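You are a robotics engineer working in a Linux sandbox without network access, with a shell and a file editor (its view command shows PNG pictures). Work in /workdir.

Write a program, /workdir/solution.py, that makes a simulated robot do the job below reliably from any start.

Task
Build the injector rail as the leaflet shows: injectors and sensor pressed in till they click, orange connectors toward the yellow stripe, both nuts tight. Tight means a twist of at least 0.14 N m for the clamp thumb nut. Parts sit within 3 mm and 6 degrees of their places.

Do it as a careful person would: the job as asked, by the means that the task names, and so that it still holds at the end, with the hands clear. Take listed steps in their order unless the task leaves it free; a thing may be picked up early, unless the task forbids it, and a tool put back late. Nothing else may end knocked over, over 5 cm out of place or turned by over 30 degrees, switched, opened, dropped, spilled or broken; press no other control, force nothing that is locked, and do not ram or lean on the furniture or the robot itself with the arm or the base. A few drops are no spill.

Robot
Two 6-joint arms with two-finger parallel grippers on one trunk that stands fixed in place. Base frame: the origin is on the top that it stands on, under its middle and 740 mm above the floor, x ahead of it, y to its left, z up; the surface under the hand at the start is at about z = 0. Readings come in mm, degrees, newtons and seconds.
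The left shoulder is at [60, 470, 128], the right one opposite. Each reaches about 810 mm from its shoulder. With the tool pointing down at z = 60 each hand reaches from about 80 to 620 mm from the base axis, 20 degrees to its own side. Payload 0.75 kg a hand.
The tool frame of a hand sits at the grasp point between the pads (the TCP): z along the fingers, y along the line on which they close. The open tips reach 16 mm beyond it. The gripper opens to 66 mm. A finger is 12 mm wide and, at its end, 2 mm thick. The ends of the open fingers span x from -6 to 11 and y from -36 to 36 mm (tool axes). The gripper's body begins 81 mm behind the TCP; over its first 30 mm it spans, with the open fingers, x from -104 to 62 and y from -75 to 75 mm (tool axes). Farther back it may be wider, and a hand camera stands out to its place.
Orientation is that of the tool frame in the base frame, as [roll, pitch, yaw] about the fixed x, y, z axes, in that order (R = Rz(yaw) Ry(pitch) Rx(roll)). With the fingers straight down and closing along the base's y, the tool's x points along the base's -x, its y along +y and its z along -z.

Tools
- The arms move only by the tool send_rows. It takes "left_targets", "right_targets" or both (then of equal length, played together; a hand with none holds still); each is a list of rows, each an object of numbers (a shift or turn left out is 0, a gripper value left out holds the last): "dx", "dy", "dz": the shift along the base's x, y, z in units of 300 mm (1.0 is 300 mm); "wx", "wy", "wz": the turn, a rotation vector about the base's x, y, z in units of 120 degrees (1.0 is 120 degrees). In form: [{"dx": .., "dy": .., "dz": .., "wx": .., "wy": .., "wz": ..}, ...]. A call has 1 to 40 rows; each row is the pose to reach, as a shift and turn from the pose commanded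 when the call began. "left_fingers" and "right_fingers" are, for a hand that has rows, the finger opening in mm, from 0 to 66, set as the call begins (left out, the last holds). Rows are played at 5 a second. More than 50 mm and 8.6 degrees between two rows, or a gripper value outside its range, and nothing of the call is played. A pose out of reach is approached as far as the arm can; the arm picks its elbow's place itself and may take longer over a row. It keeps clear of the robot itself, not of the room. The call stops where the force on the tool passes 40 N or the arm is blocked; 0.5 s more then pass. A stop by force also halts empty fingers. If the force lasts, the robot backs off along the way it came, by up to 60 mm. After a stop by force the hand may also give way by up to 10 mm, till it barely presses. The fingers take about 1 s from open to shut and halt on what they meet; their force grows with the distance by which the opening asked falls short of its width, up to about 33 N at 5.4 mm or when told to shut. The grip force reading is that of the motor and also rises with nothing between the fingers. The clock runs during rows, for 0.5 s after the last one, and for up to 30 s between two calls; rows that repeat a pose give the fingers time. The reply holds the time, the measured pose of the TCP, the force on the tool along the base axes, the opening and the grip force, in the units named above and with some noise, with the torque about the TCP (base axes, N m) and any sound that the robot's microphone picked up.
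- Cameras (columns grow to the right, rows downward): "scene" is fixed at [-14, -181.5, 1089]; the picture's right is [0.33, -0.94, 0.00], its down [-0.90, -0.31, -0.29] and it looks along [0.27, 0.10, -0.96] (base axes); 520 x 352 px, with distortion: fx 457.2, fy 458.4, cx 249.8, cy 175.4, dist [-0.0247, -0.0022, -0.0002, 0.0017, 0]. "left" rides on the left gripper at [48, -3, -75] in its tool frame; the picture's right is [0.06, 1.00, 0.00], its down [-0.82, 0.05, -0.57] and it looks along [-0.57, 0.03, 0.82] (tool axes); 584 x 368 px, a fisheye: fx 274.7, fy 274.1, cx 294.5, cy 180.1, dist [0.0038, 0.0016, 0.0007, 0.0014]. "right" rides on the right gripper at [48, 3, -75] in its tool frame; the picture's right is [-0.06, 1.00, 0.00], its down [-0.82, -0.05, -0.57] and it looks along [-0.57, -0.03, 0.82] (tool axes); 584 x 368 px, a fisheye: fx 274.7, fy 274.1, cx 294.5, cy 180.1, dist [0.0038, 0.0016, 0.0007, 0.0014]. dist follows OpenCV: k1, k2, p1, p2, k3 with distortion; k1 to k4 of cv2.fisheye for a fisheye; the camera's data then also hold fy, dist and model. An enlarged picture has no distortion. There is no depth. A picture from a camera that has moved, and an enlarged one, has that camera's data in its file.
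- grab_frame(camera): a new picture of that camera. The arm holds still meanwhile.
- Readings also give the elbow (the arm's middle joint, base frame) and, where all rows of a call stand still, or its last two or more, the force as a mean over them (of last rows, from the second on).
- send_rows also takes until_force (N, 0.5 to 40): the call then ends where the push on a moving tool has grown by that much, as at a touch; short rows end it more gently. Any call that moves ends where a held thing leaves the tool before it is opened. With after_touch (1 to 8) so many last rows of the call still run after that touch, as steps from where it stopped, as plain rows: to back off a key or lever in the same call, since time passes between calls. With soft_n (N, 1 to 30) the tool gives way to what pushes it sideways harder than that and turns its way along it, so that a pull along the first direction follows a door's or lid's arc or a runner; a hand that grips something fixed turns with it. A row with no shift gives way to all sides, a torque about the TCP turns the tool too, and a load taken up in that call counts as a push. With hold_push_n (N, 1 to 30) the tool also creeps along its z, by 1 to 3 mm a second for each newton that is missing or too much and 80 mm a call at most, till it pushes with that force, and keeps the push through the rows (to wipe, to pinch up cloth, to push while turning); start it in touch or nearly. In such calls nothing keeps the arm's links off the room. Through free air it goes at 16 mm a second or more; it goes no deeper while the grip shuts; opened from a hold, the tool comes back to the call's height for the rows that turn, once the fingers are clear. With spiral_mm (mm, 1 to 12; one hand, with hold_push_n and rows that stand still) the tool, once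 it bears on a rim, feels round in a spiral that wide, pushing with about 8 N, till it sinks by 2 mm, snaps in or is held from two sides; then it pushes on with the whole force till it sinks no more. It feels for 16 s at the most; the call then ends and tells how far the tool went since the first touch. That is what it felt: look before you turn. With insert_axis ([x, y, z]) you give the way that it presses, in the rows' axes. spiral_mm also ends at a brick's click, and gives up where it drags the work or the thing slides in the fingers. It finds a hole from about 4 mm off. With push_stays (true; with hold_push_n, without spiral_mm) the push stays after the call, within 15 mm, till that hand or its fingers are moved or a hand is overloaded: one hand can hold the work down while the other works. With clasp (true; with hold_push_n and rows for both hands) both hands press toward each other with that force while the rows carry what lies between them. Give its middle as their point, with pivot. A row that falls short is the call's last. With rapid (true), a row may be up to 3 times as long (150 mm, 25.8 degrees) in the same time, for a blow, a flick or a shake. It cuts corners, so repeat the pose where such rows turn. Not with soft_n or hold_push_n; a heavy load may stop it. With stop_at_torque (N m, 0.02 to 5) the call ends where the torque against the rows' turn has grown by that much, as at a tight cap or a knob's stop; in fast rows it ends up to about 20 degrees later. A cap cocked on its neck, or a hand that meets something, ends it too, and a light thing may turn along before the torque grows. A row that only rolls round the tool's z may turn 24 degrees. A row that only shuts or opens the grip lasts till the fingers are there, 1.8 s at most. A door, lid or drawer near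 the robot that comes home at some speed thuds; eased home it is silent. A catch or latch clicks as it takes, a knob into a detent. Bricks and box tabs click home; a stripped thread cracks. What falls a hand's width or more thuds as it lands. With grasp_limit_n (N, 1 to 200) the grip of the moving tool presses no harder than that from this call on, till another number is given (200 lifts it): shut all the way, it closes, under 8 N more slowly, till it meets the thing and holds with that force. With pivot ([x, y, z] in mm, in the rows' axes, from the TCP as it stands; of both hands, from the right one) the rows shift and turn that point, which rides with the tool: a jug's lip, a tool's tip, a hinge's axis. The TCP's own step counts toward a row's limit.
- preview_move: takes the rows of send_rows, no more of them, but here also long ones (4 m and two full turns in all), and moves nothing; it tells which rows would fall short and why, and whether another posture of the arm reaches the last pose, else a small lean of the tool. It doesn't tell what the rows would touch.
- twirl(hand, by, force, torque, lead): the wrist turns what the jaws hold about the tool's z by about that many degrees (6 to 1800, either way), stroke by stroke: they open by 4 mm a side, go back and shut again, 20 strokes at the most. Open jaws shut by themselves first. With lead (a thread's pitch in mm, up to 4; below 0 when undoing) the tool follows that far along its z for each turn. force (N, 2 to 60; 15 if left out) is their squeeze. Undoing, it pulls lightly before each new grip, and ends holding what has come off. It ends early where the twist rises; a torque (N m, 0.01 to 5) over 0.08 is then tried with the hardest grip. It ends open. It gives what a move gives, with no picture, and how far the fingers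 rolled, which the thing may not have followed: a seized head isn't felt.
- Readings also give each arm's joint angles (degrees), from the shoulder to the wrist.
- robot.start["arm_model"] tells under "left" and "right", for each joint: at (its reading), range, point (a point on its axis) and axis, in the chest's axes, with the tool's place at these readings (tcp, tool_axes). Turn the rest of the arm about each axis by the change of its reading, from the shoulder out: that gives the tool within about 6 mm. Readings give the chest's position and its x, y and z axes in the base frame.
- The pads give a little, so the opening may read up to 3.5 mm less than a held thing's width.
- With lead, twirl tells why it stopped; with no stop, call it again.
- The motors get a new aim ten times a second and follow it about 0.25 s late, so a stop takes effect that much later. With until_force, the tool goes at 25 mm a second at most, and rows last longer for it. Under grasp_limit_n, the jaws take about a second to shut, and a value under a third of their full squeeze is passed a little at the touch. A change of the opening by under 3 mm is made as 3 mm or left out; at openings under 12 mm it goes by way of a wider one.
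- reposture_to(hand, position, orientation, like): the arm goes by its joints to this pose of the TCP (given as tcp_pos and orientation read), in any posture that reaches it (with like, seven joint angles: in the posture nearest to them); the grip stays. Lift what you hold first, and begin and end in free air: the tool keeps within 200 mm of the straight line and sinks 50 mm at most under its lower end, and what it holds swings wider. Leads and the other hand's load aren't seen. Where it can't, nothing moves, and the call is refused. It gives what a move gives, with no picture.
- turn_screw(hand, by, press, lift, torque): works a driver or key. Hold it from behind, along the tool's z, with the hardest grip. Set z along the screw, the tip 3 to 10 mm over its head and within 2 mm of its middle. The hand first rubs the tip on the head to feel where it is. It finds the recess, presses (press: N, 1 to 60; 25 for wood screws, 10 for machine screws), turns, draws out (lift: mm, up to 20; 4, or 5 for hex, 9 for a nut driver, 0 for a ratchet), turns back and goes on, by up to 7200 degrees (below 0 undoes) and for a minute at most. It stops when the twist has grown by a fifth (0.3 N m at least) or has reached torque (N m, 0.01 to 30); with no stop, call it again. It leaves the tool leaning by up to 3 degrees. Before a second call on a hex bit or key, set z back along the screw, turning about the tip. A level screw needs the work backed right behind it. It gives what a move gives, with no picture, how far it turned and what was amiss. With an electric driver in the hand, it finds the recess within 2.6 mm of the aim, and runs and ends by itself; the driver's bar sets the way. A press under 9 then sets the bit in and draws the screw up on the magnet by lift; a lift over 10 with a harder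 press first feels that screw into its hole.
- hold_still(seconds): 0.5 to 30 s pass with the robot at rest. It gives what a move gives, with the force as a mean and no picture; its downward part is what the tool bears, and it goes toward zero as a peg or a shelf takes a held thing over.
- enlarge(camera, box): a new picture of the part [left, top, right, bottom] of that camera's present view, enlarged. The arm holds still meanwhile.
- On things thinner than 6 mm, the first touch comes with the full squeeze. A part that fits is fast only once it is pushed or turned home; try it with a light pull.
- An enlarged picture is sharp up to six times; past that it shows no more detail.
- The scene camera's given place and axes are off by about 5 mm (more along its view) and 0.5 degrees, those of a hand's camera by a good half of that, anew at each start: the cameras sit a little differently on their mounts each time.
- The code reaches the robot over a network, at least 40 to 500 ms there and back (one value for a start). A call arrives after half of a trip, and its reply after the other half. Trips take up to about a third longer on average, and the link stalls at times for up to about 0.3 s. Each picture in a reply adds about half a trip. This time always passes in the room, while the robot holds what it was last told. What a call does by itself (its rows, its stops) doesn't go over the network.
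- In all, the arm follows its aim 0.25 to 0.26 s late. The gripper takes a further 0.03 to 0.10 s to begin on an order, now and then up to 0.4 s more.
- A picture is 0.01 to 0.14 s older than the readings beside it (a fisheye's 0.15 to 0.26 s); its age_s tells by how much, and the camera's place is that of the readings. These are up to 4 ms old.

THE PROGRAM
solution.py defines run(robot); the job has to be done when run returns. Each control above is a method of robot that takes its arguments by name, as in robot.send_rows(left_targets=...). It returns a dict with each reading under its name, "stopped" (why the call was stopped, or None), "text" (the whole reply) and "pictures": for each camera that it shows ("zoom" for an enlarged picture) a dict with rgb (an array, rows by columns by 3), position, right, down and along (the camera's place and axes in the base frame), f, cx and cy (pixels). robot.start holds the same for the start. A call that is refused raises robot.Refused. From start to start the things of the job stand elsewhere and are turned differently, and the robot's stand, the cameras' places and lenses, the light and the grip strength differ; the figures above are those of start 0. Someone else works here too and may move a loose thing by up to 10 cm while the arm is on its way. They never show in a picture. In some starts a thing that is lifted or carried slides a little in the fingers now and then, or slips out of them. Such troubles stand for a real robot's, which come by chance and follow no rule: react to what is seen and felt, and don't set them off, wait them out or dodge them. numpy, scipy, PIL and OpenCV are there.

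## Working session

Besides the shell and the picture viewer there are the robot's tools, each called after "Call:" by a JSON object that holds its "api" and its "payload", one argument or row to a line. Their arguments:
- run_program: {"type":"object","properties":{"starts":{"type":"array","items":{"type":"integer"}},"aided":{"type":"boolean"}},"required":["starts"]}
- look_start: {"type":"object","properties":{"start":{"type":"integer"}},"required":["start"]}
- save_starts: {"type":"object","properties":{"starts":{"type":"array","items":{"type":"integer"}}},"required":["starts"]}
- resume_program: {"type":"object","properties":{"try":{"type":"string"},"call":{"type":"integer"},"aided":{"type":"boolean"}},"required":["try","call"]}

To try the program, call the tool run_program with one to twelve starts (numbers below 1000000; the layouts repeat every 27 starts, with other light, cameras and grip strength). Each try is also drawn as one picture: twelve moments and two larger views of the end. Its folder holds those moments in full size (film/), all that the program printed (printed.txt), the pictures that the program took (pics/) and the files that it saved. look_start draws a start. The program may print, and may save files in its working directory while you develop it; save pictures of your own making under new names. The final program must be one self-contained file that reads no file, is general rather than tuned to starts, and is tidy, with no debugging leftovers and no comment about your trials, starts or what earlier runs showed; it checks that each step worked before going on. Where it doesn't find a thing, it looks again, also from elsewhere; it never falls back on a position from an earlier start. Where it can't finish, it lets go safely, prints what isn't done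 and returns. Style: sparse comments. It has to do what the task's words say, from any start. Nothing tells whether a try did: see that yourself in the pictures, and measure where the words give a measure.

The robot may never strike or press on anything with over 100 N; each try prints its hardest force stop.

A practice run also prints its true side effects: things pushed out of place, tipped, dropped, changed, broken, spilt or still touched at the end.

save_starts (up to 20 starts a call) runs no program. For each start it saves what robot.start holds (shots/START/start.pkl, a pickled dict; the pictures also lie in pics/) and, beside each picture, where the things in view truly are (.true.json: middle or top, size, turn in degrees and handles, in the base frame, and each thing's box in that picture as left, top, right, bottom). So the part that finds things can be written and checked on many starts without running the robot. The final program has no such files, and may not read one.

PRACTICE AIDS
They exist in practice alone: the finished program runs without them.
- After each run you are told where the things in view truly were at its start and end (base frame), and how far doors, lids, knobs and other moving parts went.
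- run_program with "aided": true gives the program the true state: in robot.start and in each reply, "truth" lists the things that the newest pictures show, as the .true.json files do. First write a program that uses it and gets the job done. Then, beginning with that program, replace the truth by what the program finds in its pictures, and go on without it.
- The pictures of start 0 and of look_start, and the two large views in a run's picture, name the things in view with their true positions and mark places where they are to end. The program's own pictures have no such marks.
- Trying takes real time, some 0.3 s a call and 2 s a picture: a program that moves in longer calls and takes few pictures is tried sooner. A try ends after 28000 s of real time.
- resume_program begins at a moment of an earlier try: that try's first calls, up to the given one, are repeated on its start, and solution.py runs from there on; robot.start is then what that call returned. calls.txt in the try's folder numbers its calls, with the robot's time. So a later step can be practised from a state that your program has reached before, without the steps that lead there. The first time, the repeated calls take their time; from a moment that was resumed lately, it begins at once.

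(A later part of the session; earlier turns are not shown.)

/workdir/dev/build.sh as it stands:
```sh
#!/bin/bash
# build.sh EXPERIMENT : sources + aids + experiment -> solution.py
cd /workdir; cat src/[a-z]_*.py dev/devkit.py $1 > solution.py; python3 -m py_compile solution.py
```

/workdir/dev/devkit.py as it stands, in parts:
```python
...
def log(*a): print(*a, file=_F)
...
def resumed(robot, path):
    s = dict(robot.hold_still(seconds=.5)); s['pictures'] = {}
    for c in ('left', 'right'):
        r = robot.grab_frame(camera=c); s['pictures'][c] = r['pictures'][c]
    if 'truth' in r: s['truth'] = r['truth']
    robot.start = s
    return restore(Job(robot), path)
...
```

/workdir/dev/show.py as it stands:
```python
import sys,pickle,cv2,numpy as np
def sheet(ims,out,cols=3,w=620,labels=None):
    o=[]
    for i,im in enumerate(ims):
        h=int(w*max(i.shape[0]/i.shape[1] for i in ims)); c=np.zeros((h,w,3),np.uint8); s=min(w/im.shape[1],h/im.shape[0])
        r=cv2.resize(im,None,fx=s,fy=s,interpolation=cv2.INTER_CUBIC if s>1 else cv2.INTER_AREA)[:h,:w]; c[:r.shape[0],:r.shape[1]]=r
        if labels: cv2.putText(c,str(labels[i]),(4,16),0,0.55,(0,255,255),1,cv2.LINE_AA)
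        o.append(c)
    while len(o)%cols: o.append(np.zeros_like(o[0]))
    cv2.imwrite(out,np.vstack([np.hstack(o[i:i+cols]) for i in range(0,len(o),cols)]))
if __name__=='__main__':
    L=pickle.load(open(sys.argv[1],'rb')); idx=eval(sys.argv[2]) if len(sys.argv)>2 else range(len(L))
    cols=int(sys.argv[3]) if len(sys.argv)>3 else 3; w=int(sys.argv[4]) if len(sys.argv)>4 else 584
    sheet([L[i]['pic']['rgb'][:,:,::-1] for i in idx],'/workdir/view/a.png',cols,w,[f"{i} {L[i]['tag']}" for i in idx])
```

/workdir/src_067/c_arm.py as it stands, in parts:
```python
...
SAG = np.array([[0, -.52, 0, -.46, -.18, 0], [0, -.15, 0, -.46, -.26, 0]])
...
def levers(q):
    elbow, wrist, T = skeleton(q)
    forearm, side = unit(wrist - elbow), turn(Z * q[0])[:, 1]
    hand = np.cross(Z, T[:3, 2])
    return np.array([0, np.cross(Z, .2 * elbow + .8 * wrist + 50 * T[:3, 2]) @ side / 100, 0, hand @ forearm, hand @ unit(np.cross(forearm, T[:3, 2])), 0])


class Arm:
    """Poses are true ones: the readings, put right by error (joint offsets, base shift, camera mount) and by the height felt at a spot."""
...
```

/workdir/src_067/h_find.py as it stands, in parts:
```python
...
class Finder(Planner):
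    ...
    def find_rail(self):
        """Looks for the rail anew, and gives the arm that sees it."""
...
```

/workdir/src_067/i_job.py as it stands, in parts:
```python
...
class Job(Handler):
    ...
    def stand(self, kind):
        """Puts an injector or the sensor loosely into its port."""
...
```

```bash
cd /workdir; cat dev/t48.py; cat dev/lib.py; cat dev/ed.py; ls runs | tail -30
```

```text
from lib import *
import re
res=[]
for run in sorted(glob.glob('/workdir/runs/06[67]_start*')):
    name=os.path.basename(run); txt=open(run+'/out.txt').read().split('\n'); kind=None
    for i,l in enumerate(txt):
        if l.startswith('plan'): kind=l.split()[1:3]; first=True; target=l.split('->')[1]
        if kind==['injector','direct'] and ' align ' in l and first:
            first=False
            n=[int(re.match(r'  #(\d+)',t)[1]) for t in txt[i-8:i] if re.match(r'  #(\d+) (rail|hold)',t)]
            hold=[int(re.match(r'  #(\d+)',t)[1]) for t in txt[i-8:i] if re.match(r'  #(\d+) hold',t)][-1]
            P,d=picture(name,n[-1]); R=d['items'][0]; tool=d['screens'][0]; H=picture(name,hold)[1]['items'][0]
            x=min(PORTS,key=lambda x:abs(x-(inv(R)@H)[0,3]))
            pts=apply(R,ring(7.2,40.5,x)); eye=P.pose[:3,3]
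            keep=np.ones(len(pts),bool)
            for solids,S in ((fingers(8),tool),(SHAPES['injector'],H)):
                keep&=~hidden(apply(inv(S),pts),apply(inv(S),eye),solids,1)
            u=P.project(apply(inv(P.pose),pts[keep])).astype(int) if keep.any() else np.zeros((0,2),int)
            g=P.feature('green')[u[:,1],u[:,0]]
            res.append((keep.sum(),(g>.2).mean() if len(g) else -1,np.median(g) if len(g) else -1,name,n[-1]))
res.sort()
print(len(res)); print([ (int(r[0]),round(float(r[1]),2),round(float(r[2]),2)) for r in res]); print([r for r in res if r[1]<.6])
import glob, pickle, json, os, sys
exec(compile(''.join(open(f).read() for f in sorted(glob.glob('/workdir/src/[a-z]_*.py'))), 'src', 'exec'))
np.set_printoptions(precision=2, suppress=True, linewidth=200)
def log(*a): pass
def dump(*a): return 0
from show import sheet
def survey(path):
    d = pickle.load(open(path, 'rb')); ps = []
    for p in d['pictures']:
        P = Picture(p['data']); P.pose = p['pose']; P.tag = p['tag']; ps.append(P)
    truth = []
    for t in [t for ts in d['truth'] for t in ts]:
        if not any(u['name'] == t['name'] and norm(np.subtract(u['centre'], t['centre'])) < 5 for u in truth): truth.append(t)
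    return ps, truth, d['rail']
def crop(P, p, size, out=240):
    c = apply(inv(P.pose), p); u = P.project(c)[0]; h = size / 2 * P.f / norm(c)
    M = np.array([[out / 2 / h, 0, out / 2 - u[0] * out / 2 / h], [0, out / 2 / h, out / 2 - u[1] * out / 2 / h]])
    return cv2.warpAffine(P.rgb[:, :, ::-1], M, (out, out), flags=cv2.INTER_CUBIC)
import types, time
def job(run, step=None):
    run = sorted(glob.glob(f'/workdir/runs/{run}'))[-1]; s = int(run.split('start')[1].split('_')[0]) % 27
    J = Job(types.SimpleNamespace(start=pickle.load(open(f'/workdir/shots/{s}/start.pkl', 'rb'))))
    path = sorted(glob.glob(run + '/step*.pkl'))[-1] if step is None else run + '/step%02d.pkl' % step
    x, P, J.fitted, things, arms = pickle.load(open(path, 'rb')); J.things = J.of('wall')
    for k, T, seat in things:
        if k == 'wall': continue
        t = Thing(k, T); J.things.append(t); t.seat = seat
    J.rail = J.of('rail')[0]; J.cal = Calibration(J.arms, J.rail); J.cal.x, J.cal.P = x, P; J.cal.publish(); J.reshape(); J.surveyed = True; J.place_wall()
    return J
def picture(run, n):
    d = pickle.load(open(glob.glob(f'/workdir/runs/{run}/dbg/{n:03d}_*.pkl')[0], 'rb')); P = Picture(d['data']); P.pose = d['pose']; return P, d
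def sub(path, a, b, n=1):
    path = '/workdir/src/' + path
    s = open(path).read(); assert s.count(a) == n, (path, a, s.count(a)); open(path, 'w').write(s.replace(a, b))
def between_marks(path, a, b, new):
    path = '/workdir/src/' + path
    s = open(path).read(); assert s.count(a) == 1, (a, s.count(a)); i = s.index(a); j = s.index(b, i + 1) if b else len(s)
    open(path, 'w').write(s[:i] + new + s[j:])
063_start20
063_start22
063_start3
063_start8
064_start15
065_start23
066_start27
066_start28
066_start29
066_start30
066_start33
066_start35
066_start37
066_start40
066_start42
066_start50
066_start51
066_start53
067_start58
067_start59
067_start61
067_start63
067_start65
067_start66
067_start67
067_start69
067_start71
067_start73
067_start74
067_start76
```

```bash
cd /workdir; grep -n "BLOCKED" runs/067_start*/out.txt | awk -F: '{print $1}' | uniq -c; grep -n "BLOCKED" -A1 runs/067_start67/out.txt | head -70
```

```text
      1 runs/067_start59/out.txt
      4 runs/067_start61/out.txt
      3 runs/067_start63/out.txt
      1 runs/067_start65/out.txt
      3 runs/067_start66/out.txt
     24 runs/067_start67/out.txt
      1 runs/067_start69/out.txt
      1 runs/067_start71/out.txt
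     12 runs/067_start74/out.txt
      5 runs/067_start76/out.txt
464:  BLOCKED [5.84 3.61 2.82 2.96 4.42 4.6  2.99] [-0.6  1.1 -1.5]
465-  #194 rail 0.78 200 [-0.35 -0.26  0.19  0.01 -0.15  0.09] orange 0.7 lit 1.0 brass 0.7 black 0.5 green 0.0 red 1.0 yellow 1.0
--
467:  BLOCKED [3.52 5.77 4.34 4.65 3.41] [-0.7  1.1 -1.2]
468-  #195 rail 0.78 201 [-0.27 -0.21  0.2   0.   -0.15  0.08] orange 0.8 lit 1.0 brass 0.8 black 0.4 green 0.0 red 1.0 yellow 1.0
--
470:  BLOCKED [3.23 4.54 2.1  2.48 3.77 4.19 3.06] [-1.1  1.8 -1.5]
471-  #196 rail 0.79 196 [-0.45 -0.29  0.24  0.05 -0.18  0.06] orange 0.8 lit 1.0 brass 0.8 black 0.4 green 0.0 red 1.0 yellow 1.0
--
473:  BLOCKED [3.46 5.39 3.49 3.46 1.34 1.51 2.16 1.04 2.23 2.06 2.32 2.78] [-0.7  1.  -0.4]
474-  #197 rail 0.79 195 [-0.26 -0.19  0.37 -0.01 -0.18  0.07] orange 0.8 lit 1.0 brass 0.8 black 0.5 green 0.0 red 1.0 yellow 1.0
--
476:  BLOCKED [2.58 4.27 6.22 2.28 3.05 2.35 3.57 2.89] [-1.2 -0.8 -1. ]
477-  #198 rail 0.76 199 [-0.22 -0.26  0.08 -0.03 -0.15  0.02] orange 0.7 lit 1.0 brass 0.7 black 0.4 green 0.0 red 1.0 yellow 1.0
--
479:  BLOCKED [2.85 4.58 3.23 3.12 2.71] [ 0.7 -0.4 -1.3]
480-  t1418 lower 6.9  F [-0.6 -2.7  5.5] open 19.5 19.1 
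--
496:  BLOCKED [2.71 1.45 2.62 2.93 2.37 3.89] [-0.6 -0.3 -0.3]
497-  #204 rail 0.73 247 [-0.17 -0.05  0.28  0.04 -0.   -0.04] orange 0.9 lit 1.0 brass 0.7 black 0.2 green 0.0 red 1.0 yellow 1.0
--
517:  BLOCKED [1.88 1.9  1.3  1.83 2.82 3.18 3.18 2.45] [-0.1  0.1 -0.8]
518-  #211 rail 0.71 250 [-0.07  0.25  0.05 -0.01  0.06 -0.02] orange 0.9 lit 1.0 brass 0.7 black 0.2 green 0.0 red 0.9 yellow 1.0
--
555:  BLOCKED [6.37 3.74 1.98 2.74 3.13 3.79 2.99] [ 0.5  0.7 -1.1]
556-  #223 rail 0.79 201 [-0.49 -0.13  0.27  0.04 -0.09  0.01] orange 0.8 lit 1.0 brass 0.7 black 0.4 green 0.0 red 1.0 yellow 1.0
--
558:  BLOCKED [3.59 2.78 2.45 4.16 5.63 5.07 4.57] [-1.8  2.1 -0.9]
559-  #224 rail 0.78 202 [-0.16 -0.3   0.18 -0.04 -0.13 -0.07] orange 0.8 lit 1.0 brass 0.7 black 0.4 green 0.0 red 1.0 yellow 1.0
--
561:  BLOCKED [4.38 2.82 4.05 3.45 3.46 2.59] [ 0.4  1.  -1. ]
562-  #225 rail 0.77 203 [-0.45 -0.4   0.01  0.05 -0.13 -0.02] orange 0.8 lit 0.8 brass 0.7 black 0.4 green 0.0 red 1.0 yellow 1.0
--
564:  BLOCKED [3.1  5.17 4.29 1.9  2.57 3.25 3.46 3.34] [-1.3  2.3 -0.8]
565-  #226 rail 0.77 200 [-0.22 -0.14  0.17  0.01 -0.15 -0.02] orange 0.8 lit 0.8 brass 0.7 black 0.4 green 0.0 red 1.0 yellow 1.0
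--
567:  BLOCKED [2.71 2.77 4.64 4.08 4.05] [-0.8  2.8 -1.3]
568-  #227 rail 0.77 202 [-0.14 -0.28  0.23 -0.04 -0.13 -0.04] orange 0.8 lit 0.9 brass 0.7 black 0.4 green 0.0 red 1.0 yellow 1.0
--
570:  BLOCKED [4.16 3.27 3.37 2.82 4.37 3.23 6.66 2.28 3.95 3.46 4.2  4.04] [-0.8  2.3 -0.8]
571-  t1717 lower 9.0  F [ 0.8 -3.9  4.6] open 19.1 19.2 
--
578:  BLOCKED [4.63 3.4  4.41 2.82 2.52 3.07 4.05 3.12 3.87] [-0.2 -0.6 -1.8]
579-  #230 rail 0.72 235 [-0.21 -0.03 -0.19  0.03 -0.03 -0.06] orange 0.7 lit 1.0 brass 0.6 black 0.3 green 0.0 red 1.0 yellow 1.0
--
587:  BLOCKED [2.54 2.68 5.48 2.58 2.8 ] [-1.3  3.2 -0.7]
588-  #234 rail 0.72 224 [-0.17  0.14  0.    0.05 -0.1  -0.08] orange 0.7 lit 1.0 brass 0.6 black 0.4 green 0.0 red 1.0 yellow 1.0
--
667:  BLOCKED [7.47 3.7  8.07 1.82 1.22 1.2  5.5  2.7  5.11 4.82] [1.7 2.3 0.9]
668-  t2159 centred 0.9 [   1.23    1.14   -0.14 -172.11  -48.96    0.68] F [1.7 2.3 0.9] open 31.6 0.1 stops so far: 1, the hardest at 40 N
--
671:  BLOCKED [7.82 1.68 8.89 2.18 1.93 2.7  3.44 1.39 2.07 2.78 2.85 2.51] [-0.7 -0.9 -1.8]
672-  t2200 centred 1.8 [   0.69    0.59    0.64 -172.95  -48.38   -0.14] F [-0.7 -0.9 -1.8] open 31.6 0.1 stops so far: 1, the hardest at 40 N
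--
675:  BLOCKED [7.65 1.44 4.61 2.27 2.69 4.6 ] [-0.9 -0.5 -2.1]
676-  t2230 centred 2.7 [   1.31   -0.94   -0.97 -172.77  -48.19    1.62] F [-0.9 -0.5 -2.1] open 30.4 0.2 stops so far: 1, the hardest at 40 N
--
682:  BLOCKED [7.73 1.87 6.98 2.23 2.15 2.79] [-2.5 -2.4 -1.8]
683-  t2297 centred 4.5 [   0.85    0.58    1.06 -172.88  -48.98   -0.23] F [-2.5 -2.4 -1.8] open 31.2 0.2 stops so far: 1, the hardest at 40 N
--
686:  BLOCKED [4.37 2.02 2.84 1.65 1.94 2.01 1.4  1.5  2.82 2.73 6.55 2.64] [-2.6 -3.6 -2.7]
687-  t2339 centred 5.4 [   0.94    0.13    0.58 -172.6   -49.23    0.67] F [-2.6 -3.6 -2.7] open 31.6 0.0 stops so far: 1, the hardest at 40 N
--
726:  BLOCKED [2.91 1.8  3.01 3.6  2.2  4.57] [-1.4 -0.9 -1.8]
727-  t2491 centred 0.0 [  0.1   -1.63  -0.74 169.44  59.9   -1.11] F [-1.4 -0.9 -1.8] open 30.4 0.1 stops so far: 1, the hardest at 40 N
--
742:  BLOCKED [4.67 4.32 3.62 1.65 1.7  2.32 2.48 2.59 4.22] [ 0.3 -1.9 -3.1]
743-  t2672 centred 4.5 [   1.27    0.83    0.91 -160.01  -82.05   -0.04] F [ 0.3 -1.9 -3.1] open 31.2 0.0 stops so far: 1, the hardest at 40 N
--
746:  BLOCKED [5.24 1.45 3.2  3.05 4.31 2.86] [-0.3 -2.1 -2.1]
```

```bash
cd /workdir; sed -n 440,500p runs/067_start67/out.txt | cut -c1-230; grep -n SAVED runs/067_start67/out.txt; grep -n "SAVED\|^=====" runs/067_start74/out.txt | head -40
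```

```text
  #186 set injector 0.94 187 [-0.05 -0.15 -0.15  0.23  0.33 -0.37] orange 1.0 black 0.9 brass 1.0
PRESSED  snap [60.42 -0.07 13.33] [-0.01  0.    1.  ] 179.62637469497608 ([198.0, -79.0, 53.0], 179.0, 0) ([245.0, -86.0, 45.0], 179.0, 0)
SAVED step08 1291.1 cpu 104
  #187 whole rail 0.96 410 [ 0.6  -0.3  -0.01 -0.    0.03  0.04] orange 1.0 lit 1.0 brass 0.8 black 1.0 red 1.0 yellow 1.0
===== sensor 1
plan sensor direct right 0.2 [ 324.75 -207.96   10.39] [  31.88   33.25   90.65   21.33   88.24 -151.53] [-0.61  0.11 -0.79] -> [134.43 -84.48  33.98] [104.39   9.86 127.85 -74.29  54.47 -58.53] [ 0.69  0.39 -0.62]
     flat 0.74 propped 0.72 [-0.28  0.03 -0.27  0.01  0.03  0.1 ]
     flat 0.74 propped 0.72 [-0.27  0.03 -0.26  0.    0.02  0.09]
  #188 sensor 0.74 174 [-0.19 -0.5  -0.15 -0.05 -0.29 -0.2 ] blue 0.9 black 0.5 brass 0.8
      touch 0.70 0.54 0.30 [-0.9 -0.6  4.4]
      touch 1.05 0.55 0.66 [-6.5 -5.6  8.9]
  LEVEL right sensor 0.6379945986084437 seen -0.2 [ 324.58 -208.43   10.21]
     flat 0.64 propped 0.65 [-0.88  0.17 -0.34  0.15  0.83  0.04]
     flat 0.64 propped 0.67 [-0.95  0.19 -0.37 13.75 -1.42 -0.01]
  #189 sensor 0.64 208 [ 0.25  0.11 -0.54 -0.03 -0.17  0.14] blue 0.8 black 0.5 brass 0.6
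  t1326 at [-0.12  1.01  0.22  0.46  0.32 -0.17] F [ 0.  -0.2 -0.9] open 32.0 0.1 
  t1328 gripped [-0.02  1.01  0.33  0.54  0.31 -0.13] F [0.6 0.  0.2] open 19.5 19.7 
     firm 0.73 slid 0.73 [ 0.13 -0.03  0.43  0.05 -0.35  0.13]
  #190 hold 0.73 186 [ 0.13 -0.01 -0.27 -0.02  0.   -0.07] blue 0.9 black 0.7 brass 0.6
  #191 rail 0.85 286 [-0.46  1.5   0.47  0.03 -0.01 -0.01] orange 0.9 lit 1.0 brass 0.9 black 0.7 green 0.0 red 0.9 yellow 1.0
     firm 0.91 slid 0.92 [-0.07  0.04  0.36  0.05 -0.62  0.12]
  #192 hold 0.91 185 [ 0.12  0.    0.02  0.04  0.05 -0.01] blue 0.9 black 1.0 brass 0.8
  #193 rail 0.76 243 [-0.18  0.16  0.56  0.13  0.02 -0.12] orange 0.7 lit 1.0 brass 0.7 black 0.4 green 0.0 red 1.0 yellow 1.0
  t1345 align [ 3.6   1.27 10.16 -0.12 -0.69 -0.25] F [-0.3  2.5 -1.2] open 19.5 18.9 
  BLOCKED [5.84 3.61 2.82 2.96 4.42 4.6  2.99] [-0.6  1.1 -1.5]
  #194 rail 0.78 200 [-0.35 -0.26  0.19  0.01 -0.15  0.09] orange 0.7 lit 1.0 brass 0.7 black 0.5 green 0.0 red 1.0 yellow 1.0
  t1358 align [ 1.36  1.17  0.3  -0.1   0.41 -0.11] F [-0.6  1.1 -1.5] open 19.5 19.4 
  BLOCKED [3.52 5.77 4.34 4.65 3.41] [-0.7  1.1 -1.2]
  #195 rail 0.78 201 [-0.27 -0.21  0.2   0.   -0.15  0.08] orange 0.8 lit 1.0 brass 0.8 black 0.4 green 0.0 red 1.0 yellow 1.0
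  t1366 align [ 0.81  1.44  0.21 -0.19 -0.05  0.11] F [-0.7  1.1 -1.2] open 19.5 19.0 
  BLOCKED [3.23 4.54 2.1  2.48 3.77 4.19 3.06] [-1.1  1.8 -1.5]
  #196 rail 0.79 196 [-0.45 -0.29  0.24  0.05 -0.18  0.06] orange 0.8 lit 1.0 brass 0.8 black 0.4 green 0.0 red 1.0 yellow 1.0
  t1376 align [ 1.69  0.36 -0.38 -0.38  0.76 -0.27] F [-1.1  1.8 -1.5] open 19.5 19.0 
  BLOCKED [3.46 5.39 3.49 3.46 1.34 1.51 2.16 1.04 2.23 2.06 2.32 2.78] [-0.7  1.  -0.4]
  #197 rail 0.79 195 [-0.26 -0.19  0.37 -0.01 -0.18  0.07] orange 0.8 lit 1.0 brass 0.8 black 0.5 green 0.0 red 1.0 yellow 1.0
  t1396 align [ 0.15  1.28  0.   -0.26  0.67  0.12] F [-0.7  1.  -0.4] open 19.5 19.5 
  BLOCKED [2.58 4.27 6.22 2.28 3.05 2.35 3.57 2.89] [-1.2 -0.8 -1. ]
  #198 rail 0.76 199 [-0.22 -0.26  0.08 -0.03 -0.15  0.02] orange 0.7 lit 1.0 brass 0.7 black 0.4 green 0.0 red 1.0 yellow 1.0
  t1408 align [ 1.28  0.68  0.42  0.06  0.01 -0.51] F [-1.2 -0.8 -1. ] open 19.5 19.0 
  BLOCKED [2.85 4.58 3.23 3.12 2.71] [ 0.7 -0.4 -1.3]
  t1418 lower 6.9  F [-0.6 -2.7  5.5] open 19.5 19.1 
  t1420 lower 6.9  F [-2.  -9.3 14.6] open 19.5 18.6 
  t1420 dipped [ 3.74  3.07  0.92  0.34 -0.9  -0.12] F [-2.  -9.3 14.6] open 19.5 18.6 
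     firm 0.45 slid 0.93 [-0.21 -0.14 -0.07 -0.05 -5.91 -0.15]
  #199 hold 0.93 173 [-0.23  0.03 -0.13 -3.05  5.06  0.03] blue 0.9 black 1.0 brass 0.8
  #200 rail 0.75 230 [-0.33  0.09  0.25 -0.02 -0.13  0.  ] orange 0.8 lit 1.0 brass 0.7 black 0.4 green 0.0 red 1.0 yellow 1.0
  t1423 align [-0.04 -1.76  8.06 -3.58  4.68 -0.2 ] F [-1.9  2.5 -2.7] open 19.1 18.9 
  #201 rail 0.71 226 [-0.19 -0.36 -0.06 -0.02 -0.02 -0.02] orange 0.8 lit 1.0 brass 0.7 black 0.2 green 0.0 red 1.0 yellow 1.0
  t1446 align [-0.08  0.67  0.85 -0.03  0.24  0.17] F [ 1.5 -1.5 -0.5] open 19.1 19.2 
  t1450 lower 4.7  F [-1.5 -4.   5. ] open 19.1 19.3 
  t1452 lower 4.6  F [-3.1 -8.7 14.1] open 19.1 19.1 
  t1452 dipped [ 0.37  1.41 -1.35 -0.27 -1.29  0.62] F [-3.1 -8.7 14.1] open 19.1 19.1 
     firm 0.78 slid 0.92 [-0.07 -0.01  0.03 -0.07 -1.7  -0.2 ]
  #202 hold 0.92 175 [-0.01  0.   -0.08 -1.01  1.37  0.06] blue 0.9 black 1.0 brass 0.9
  #203 rail 0.76 251 [-0.01 -0.16  0.23  0.03 -0.06 -0.05] orange 0.9 lit 1.0 brass 0.7 black 0.4 green 0.0 red 1.0 yellow 1.0
  t1455 align [ 2.28 -1.58  9.52 -1.41  1.13 -0.25] F [ 0.9  1.1 -0.8] open 19.1 18.7 
  BLOCKED [2.71 1.45 2.62 2.93 2.37 3.89] [-0.6 -0.3 -0.3]
  #204 rail 0.73 247 [-0.17 -0.05  0.28  0.04 -0.   -0.04] orange 0.9 lit 1.0 brass 0.7 black 0.2 green 0.0 red 1.0 yellow 1.0
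  t1467 align [ 1.2   1.73  0.48 -0.2   0.66  0.29] F [-0.6 -0.3 -0.3] open 19.1 19.0 
  #205 rail 0.74 245 [-0.22 -0.14  0.22 -0.02  0.1   0.07] orange 0.8 lit 1.0 brass 0.7 black 0.3 green 0.0 red 1.0 yellow 1.0
  t1488 align [ 0.33  0.69  0.85 -0.29  0.07 -0.52] F [ 1.3 -2.  -1. ] open 19.1 18.8 
62:SAVED step00 139.1 cpu 12
93:SAVED step01 235.0 cpu 18
119:SAVED step02 311.9 cpu 23
160:SAVED step03 455.2 cpu 33
199:SAVED step04 580.3 cpu 43
241:SAVED step05 692.4 cpu 48
275:SAVED step05 767.0 cpu 53
319:SAVED step06 888.8 cpu 60
358:SAVED step07 1011.3 cpu 68
385:SAVED step07 1096.8 cpu 81
442:SAVED step08 1291.1 cpu 104
602:SAVED step09 1866.8 cpu 132
628:SAVED step10 1960.1 cpu 136
692:SAVED step11 2370.5 cpu 146
752:SAVED step12 2715.5 cpu 156
64:SAVED step00 124.7 cpu 12
66:===== seal 4
97:SAVED step01 214.3 cpu 18
99:===== seal 3
123:SAVED step02 272.9 cpu 22
125:===== seal 2
151:SAVED step03 331.5 cpu 27
153:===== seal 1
177:SAVED step04 399.0 cpu 30
179:===== injector 4
224:SAVED step05 523.0 cpu 36
226:===== injector 3
276:SAVED step06 665.4 cpu 46
278:===== injector 2
334:SAVED step07 826.6 cpu 68
336:===== injector 1
356:===== injector 1
361:SAVED step07 920.6 cpu 83
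363:===== injector 1
422:SAVED step08 1100.7 cpu 107
424:===== sensor 1
485:SAVED step09 1337.4 cpu 129
487:===== bar 1
502:===== bar 1
547:SAVED step10 1520.2 cpu 137
549:===== nut 2
607:SAVED step11 1890.2 cpu 146
609:===== nut 1
672:SAVED step12 2238.9 cpu 156
```

```bash
cd /workdir; grep -n " 129[01]\.\| 1289\." runs/067_start67/calls.txt | head; head -3 runs/067_start67/calls.txt; ls dev/x*.py | tail -20; tail -n 30 dev/x1[0-9].py | head -80
```

```text
635:635 1289.1 s send_rows
636:636 1291.1 s send_rows
637:637 1291.4 s enlarge
1 3.3 s send_rows
2 8.0 s send_rows
3 8.3 s grab_frame
dev/x0.py
dev/x1.py
dev/x10.py
dev/x11.py
dev/x12.py
dev/x13.py
dev/x14.py
dev/x2.py
dev/x3.py
dev/x4.py
dev/x5.py
dev/x6.py
dev/x7.py
dev/x8.py
dev/x9.py
==> dev/x10.py <==
def run(robot):
    global TIME_CAP; TIME_CAP = 900
    J = Job(robot); S = J.steps(); go_through(J, S[:2] + S[-3:])

==> dev/x11.py <==
def rows_to(arm, q):
    d = difference(skeleton(q)[2], skeleton(arm.aim)[2]) / np.repeat((300, 120), 3)
    return dict(zip(('dx', 'dy', 'dz', 'wx', 'wy', 'wz'), d.tolist()))
def run(robot):
    J = Job(robot)
    L, R = J.arms
    for a in J.arms: J.park(a)
    R.grip(27)
    rng = np.random.default_rng(int(abs(robot.start['left_tcp_pos'][0]) * 10))
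    out = []
    while len(out) < 500:
        r, a = rng.uniform(110, 260), np.radians(rng.uniform(-70, 120))
        p = R.base[:3, 3] * (1, 1, 0) + (r * np.cos(a), r * np.sin(a), rng.uniform(18, 60))
        t = rng.uniform(0, 360); T = pose(turn(np.array([np.cos(np.radians(t)), np.sin(np.radians(t)), 0]) * rng.uniform(0, 55)) @ downward(rng.uniform(0, 360)), p)
        if not R.reaches(T, 3): continue
        P = apply(T, hand_points(27)) - R.base[:3, 3] * (1, 1, 0)
        m = norm(P[P[:, 2] < 200, :2], axis=1).min()
        if not 70 < m < 160: continue
        q = R.solve(T); hi = R.solve(shift(*unit((p - R.base[:3, 3]) * (1, 1, 0)) * 90) @ shift(0, 0, 60) @ T)
        path = [R.aim + (hi - R.aim) * k / 6 for k in range(1, 7)] + [q]
        rows = [rows_to(R, x) for x in path]
        try: text = robot.preview_move(right_targets=rows)['text']
        except robot.Refused as e: text = 'refused ' + str(e)
        out.append((T, q, text))
    _pk.dump(out, open('samples.pkl', 'wb'))
    T = R.tool_at(np.array([-4.23, -29.66, 163.52, 11.88, 28.56, -20.74]))
    J.go(R, shift(0, 0, 45) @ T)
    R.line(shift(-10, 0, 0) @ T); log(difference(R.tool, T), says(R), list(R.reply))
    R.line(shift(0, 0, 45) @ T); log(difference(R.tool, shift(0, 0, 45) @ T), says(R))
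    J.park(R)

==> dev/x12.py <==
        r = robot.grab_frame(camera=arm.side)
        log(tag, arm.tool[:3, 3], arm.force, arm.opening, arm.heard, [(t['centre'], t['yaw'], t.get('tilt')) for t in r['truth'] if t['name'] in ('injector seal', 'injector rail body')])
    see('begin')
    J.find_rail()
    for x in (60, -20):
        thing = Thing('seal', np.eye(4)); seat = shift(x, 0, SEAT['seal']); J.put(thing, seat)
        J.fitted.pop(('seal', x), None); J.reshape(); J.things.append(thing)
        for other in J.of('seal'):
            if other is not thing: J.things.remove(other)
        try:
            arm, G = J.overhand(thing, [thing.T], 14, 13)
        except Trouble as e:
            log(e); continue
        found, rail = J.examine(arm, thing, cocked(seat), (1.5, 1.5, 1.2, 10, 10, .1), 2.5, first=True)
        T = rail @ seat @ G @ shift(-PAD, 0, 0)
        arm.line(T, 5); arm.settle(T, across=.5); see('above')
        dump('above', arm.look(thing.middle, 70))
        log(arm.touch(hand_points(arm.opening))); see('touched')
        for f in (4, 8, 14, 20, 26, 32, 38):
            with suppress(Stopped): arm.push(f)
            see('push %d' % f)
        dump('pushed', arm.look(thing.middle, 70))
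        arm.push(0); arm.line(shift(0, 0, 25) @ T); see('off'); dump('off', arm.look(thing.middle, 70))
    leaflet = J.of('leaflet')[0]; p = apply(leaflet.T @ FACE, (0, 148, 0))
    arm = J.nearest_arm(p)
    for d in (330, 380, 430):
        for pitch in (-30, -15, 0):
            T = arm.view(p, d, downward(heading(leaflet.T[:3, 1]), pitch - 10), 15)
            if arm.reaches(T) and J.room(arm, arm.solve(T)) > 24:
                J.go(arm, T); dump('leaflet', arm.look()); dump('leaflet', arm.look(p, 430)); return

==> dev/x13.py <==
        def see(tag):
            r = robot.grab_frame(camera=arm.side)
            log('SEE', repr((tag, [(t['name'][9:13], t['centre'], t['yaw'], t.get('tilt')) for t in r['truth'] if t['name'] in ('injector seal', 'injector rail body')])))
        top = apply(stood, Z * 65)
        T = rail @ shift(*top - Z * 65) @ spin(Z * heading(stood[:3, 0])) @ G
        see('begin'); arm.line(T, 5); arm.settle(T, across=.5); see('over')
        a0 = arm.q[5]; a1 = a0 + arm.solve(rail @ seat @ G)[5] - arm.solve(T)[5]
        for k in range(12):
            arm.grip(0, 200, 5); see('grip')
            if k == 0:
```

```bash
cd /workdir; cat > dev/x15.py <<'EOF'
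def run(robot):
    J = resumed(robot, '/workdir/runs/067_start67/step08.pkl')
    old = Arm.drive
    def drive(self, goals, pace=40., learn=.12, relax=True):
        q0, a0 = self.q, self.aim
        old(self, goals, pace, learn, relax)
        if learn == .4:
            log('    want', goals[-1] - q0, 'got', self.q - q0, 'aim-q', self.aim - self.q, 'F', self.force, self.torque)
    Arm.drive = drive
    try:
        J.find_rail(); J.stand('sensor')
    except Exception:
        import traceback; log(traceback.format_exc())
    for a in J.arms: log(a.lag, a.q, SAG * levers(a.q))
EOF
bash dev/build.sh dev/x15.py
```

```text
(no output)
```

Call:
{"api": "resume_program", "payload": {
  "try": "067_start67",
  "call": 636,
  "aided": true
}}

```text
start 67: the program ran to its end; ended at 1585 s after 175 calls; force stops 0; side effects: ir sensor is still touched; picture: runs/068_start67/film.png
truly, at the start (base frame, mm): injector rail body middle [245.0, -86.0, 45.0], turned 179.0 degrees; injector seal middle [161.0, 269.0, 6.0], turned -63.0 degrees; injector seal middle [244.0, 312.0, 6.0], turned 157.0 degrees; injector seal middle [73.0, 37.0, 6.0], turned 2.0 degrees; injector seal middle [377.0, 11.0, 6.0], turned 147.0 degrees; clamp bar middle [229.0, -446.0, 4.0], turned 128.0 degrees; gas injector middle [255.0, 141.0, 10.0], turned -127.0 degrees; gas injector middle [42.0, 141.0, 10.0], turned 0.0 degrees; gas injector middle [184.0, 33.0, 10.0], turned -32.0 degrees; gas injector middle [274.0, 450.0, 10.0], turned -100.0 degrees; clamp thumb nut middle [142.0, -211.0, 8.0], turned -89.0 degrees; clamp thumb nut middle [179.0, -284.0, 8.0], turned 6.0 degrees; pressure sensor middle [320.0, -210.0, 11.0], turned -11.0 degrees;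 injector block middle [315.0, 250.0, 16.0], turned -90.0 degrees; leaflet middle [550.0, 9.0, 133.0], turned -93.0 degrees; sensor block middle [360.0, -360.0, 10.0], turned -90.0 degrees
truly, at the end (base frame, mm): injector rail body middle [245.0, -86.0, 45.0], turned 179.0 degrees; injector seal middle [238.0, -86.0, 35.0], turned 110.0 degrees; injector seal middle [198.0, -86.0, 35.0], turned -114.0 degrees; injector seal middle [318.0, -87.0, 35.0], turned 163.0 degrees; injector seal middle [278.0, -87.0, 35.0], turned 87.0 degrees; clamp bar middle [229.0, -446.0, 4.0], turned 128.0 degrees; gas injector middle [278.0, -80.0, 53.0], turned 179.0 degrees; gas injector middle [238.0, -79.0, 53.0], turned 179.0 degrees; gas injector middle [318.0, -80.0, 53.0], turned 179.0 degrees; gas injector middle [198.0, -79.0, 53.0], turned 179.0 degrees; clamp thumb nut middle [142.0, -211.0, 8.0], turned -89.0 degrees; clamp thumb nut middle [179.0, -284.0, 8.0], turned 6.0 degrees; pressure sensor middle [130.0, -83.0, 63.0], turned -156.0 degrees; injector block middle [315.0, 250.0, 16.0], turned -90.0 degrees; sensor block middle [360.0, -360.0, 10.0], turned -90.0 degrees; leaflet middle [550.0, 9.0, 133.0], turned -93.0 degrees
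```

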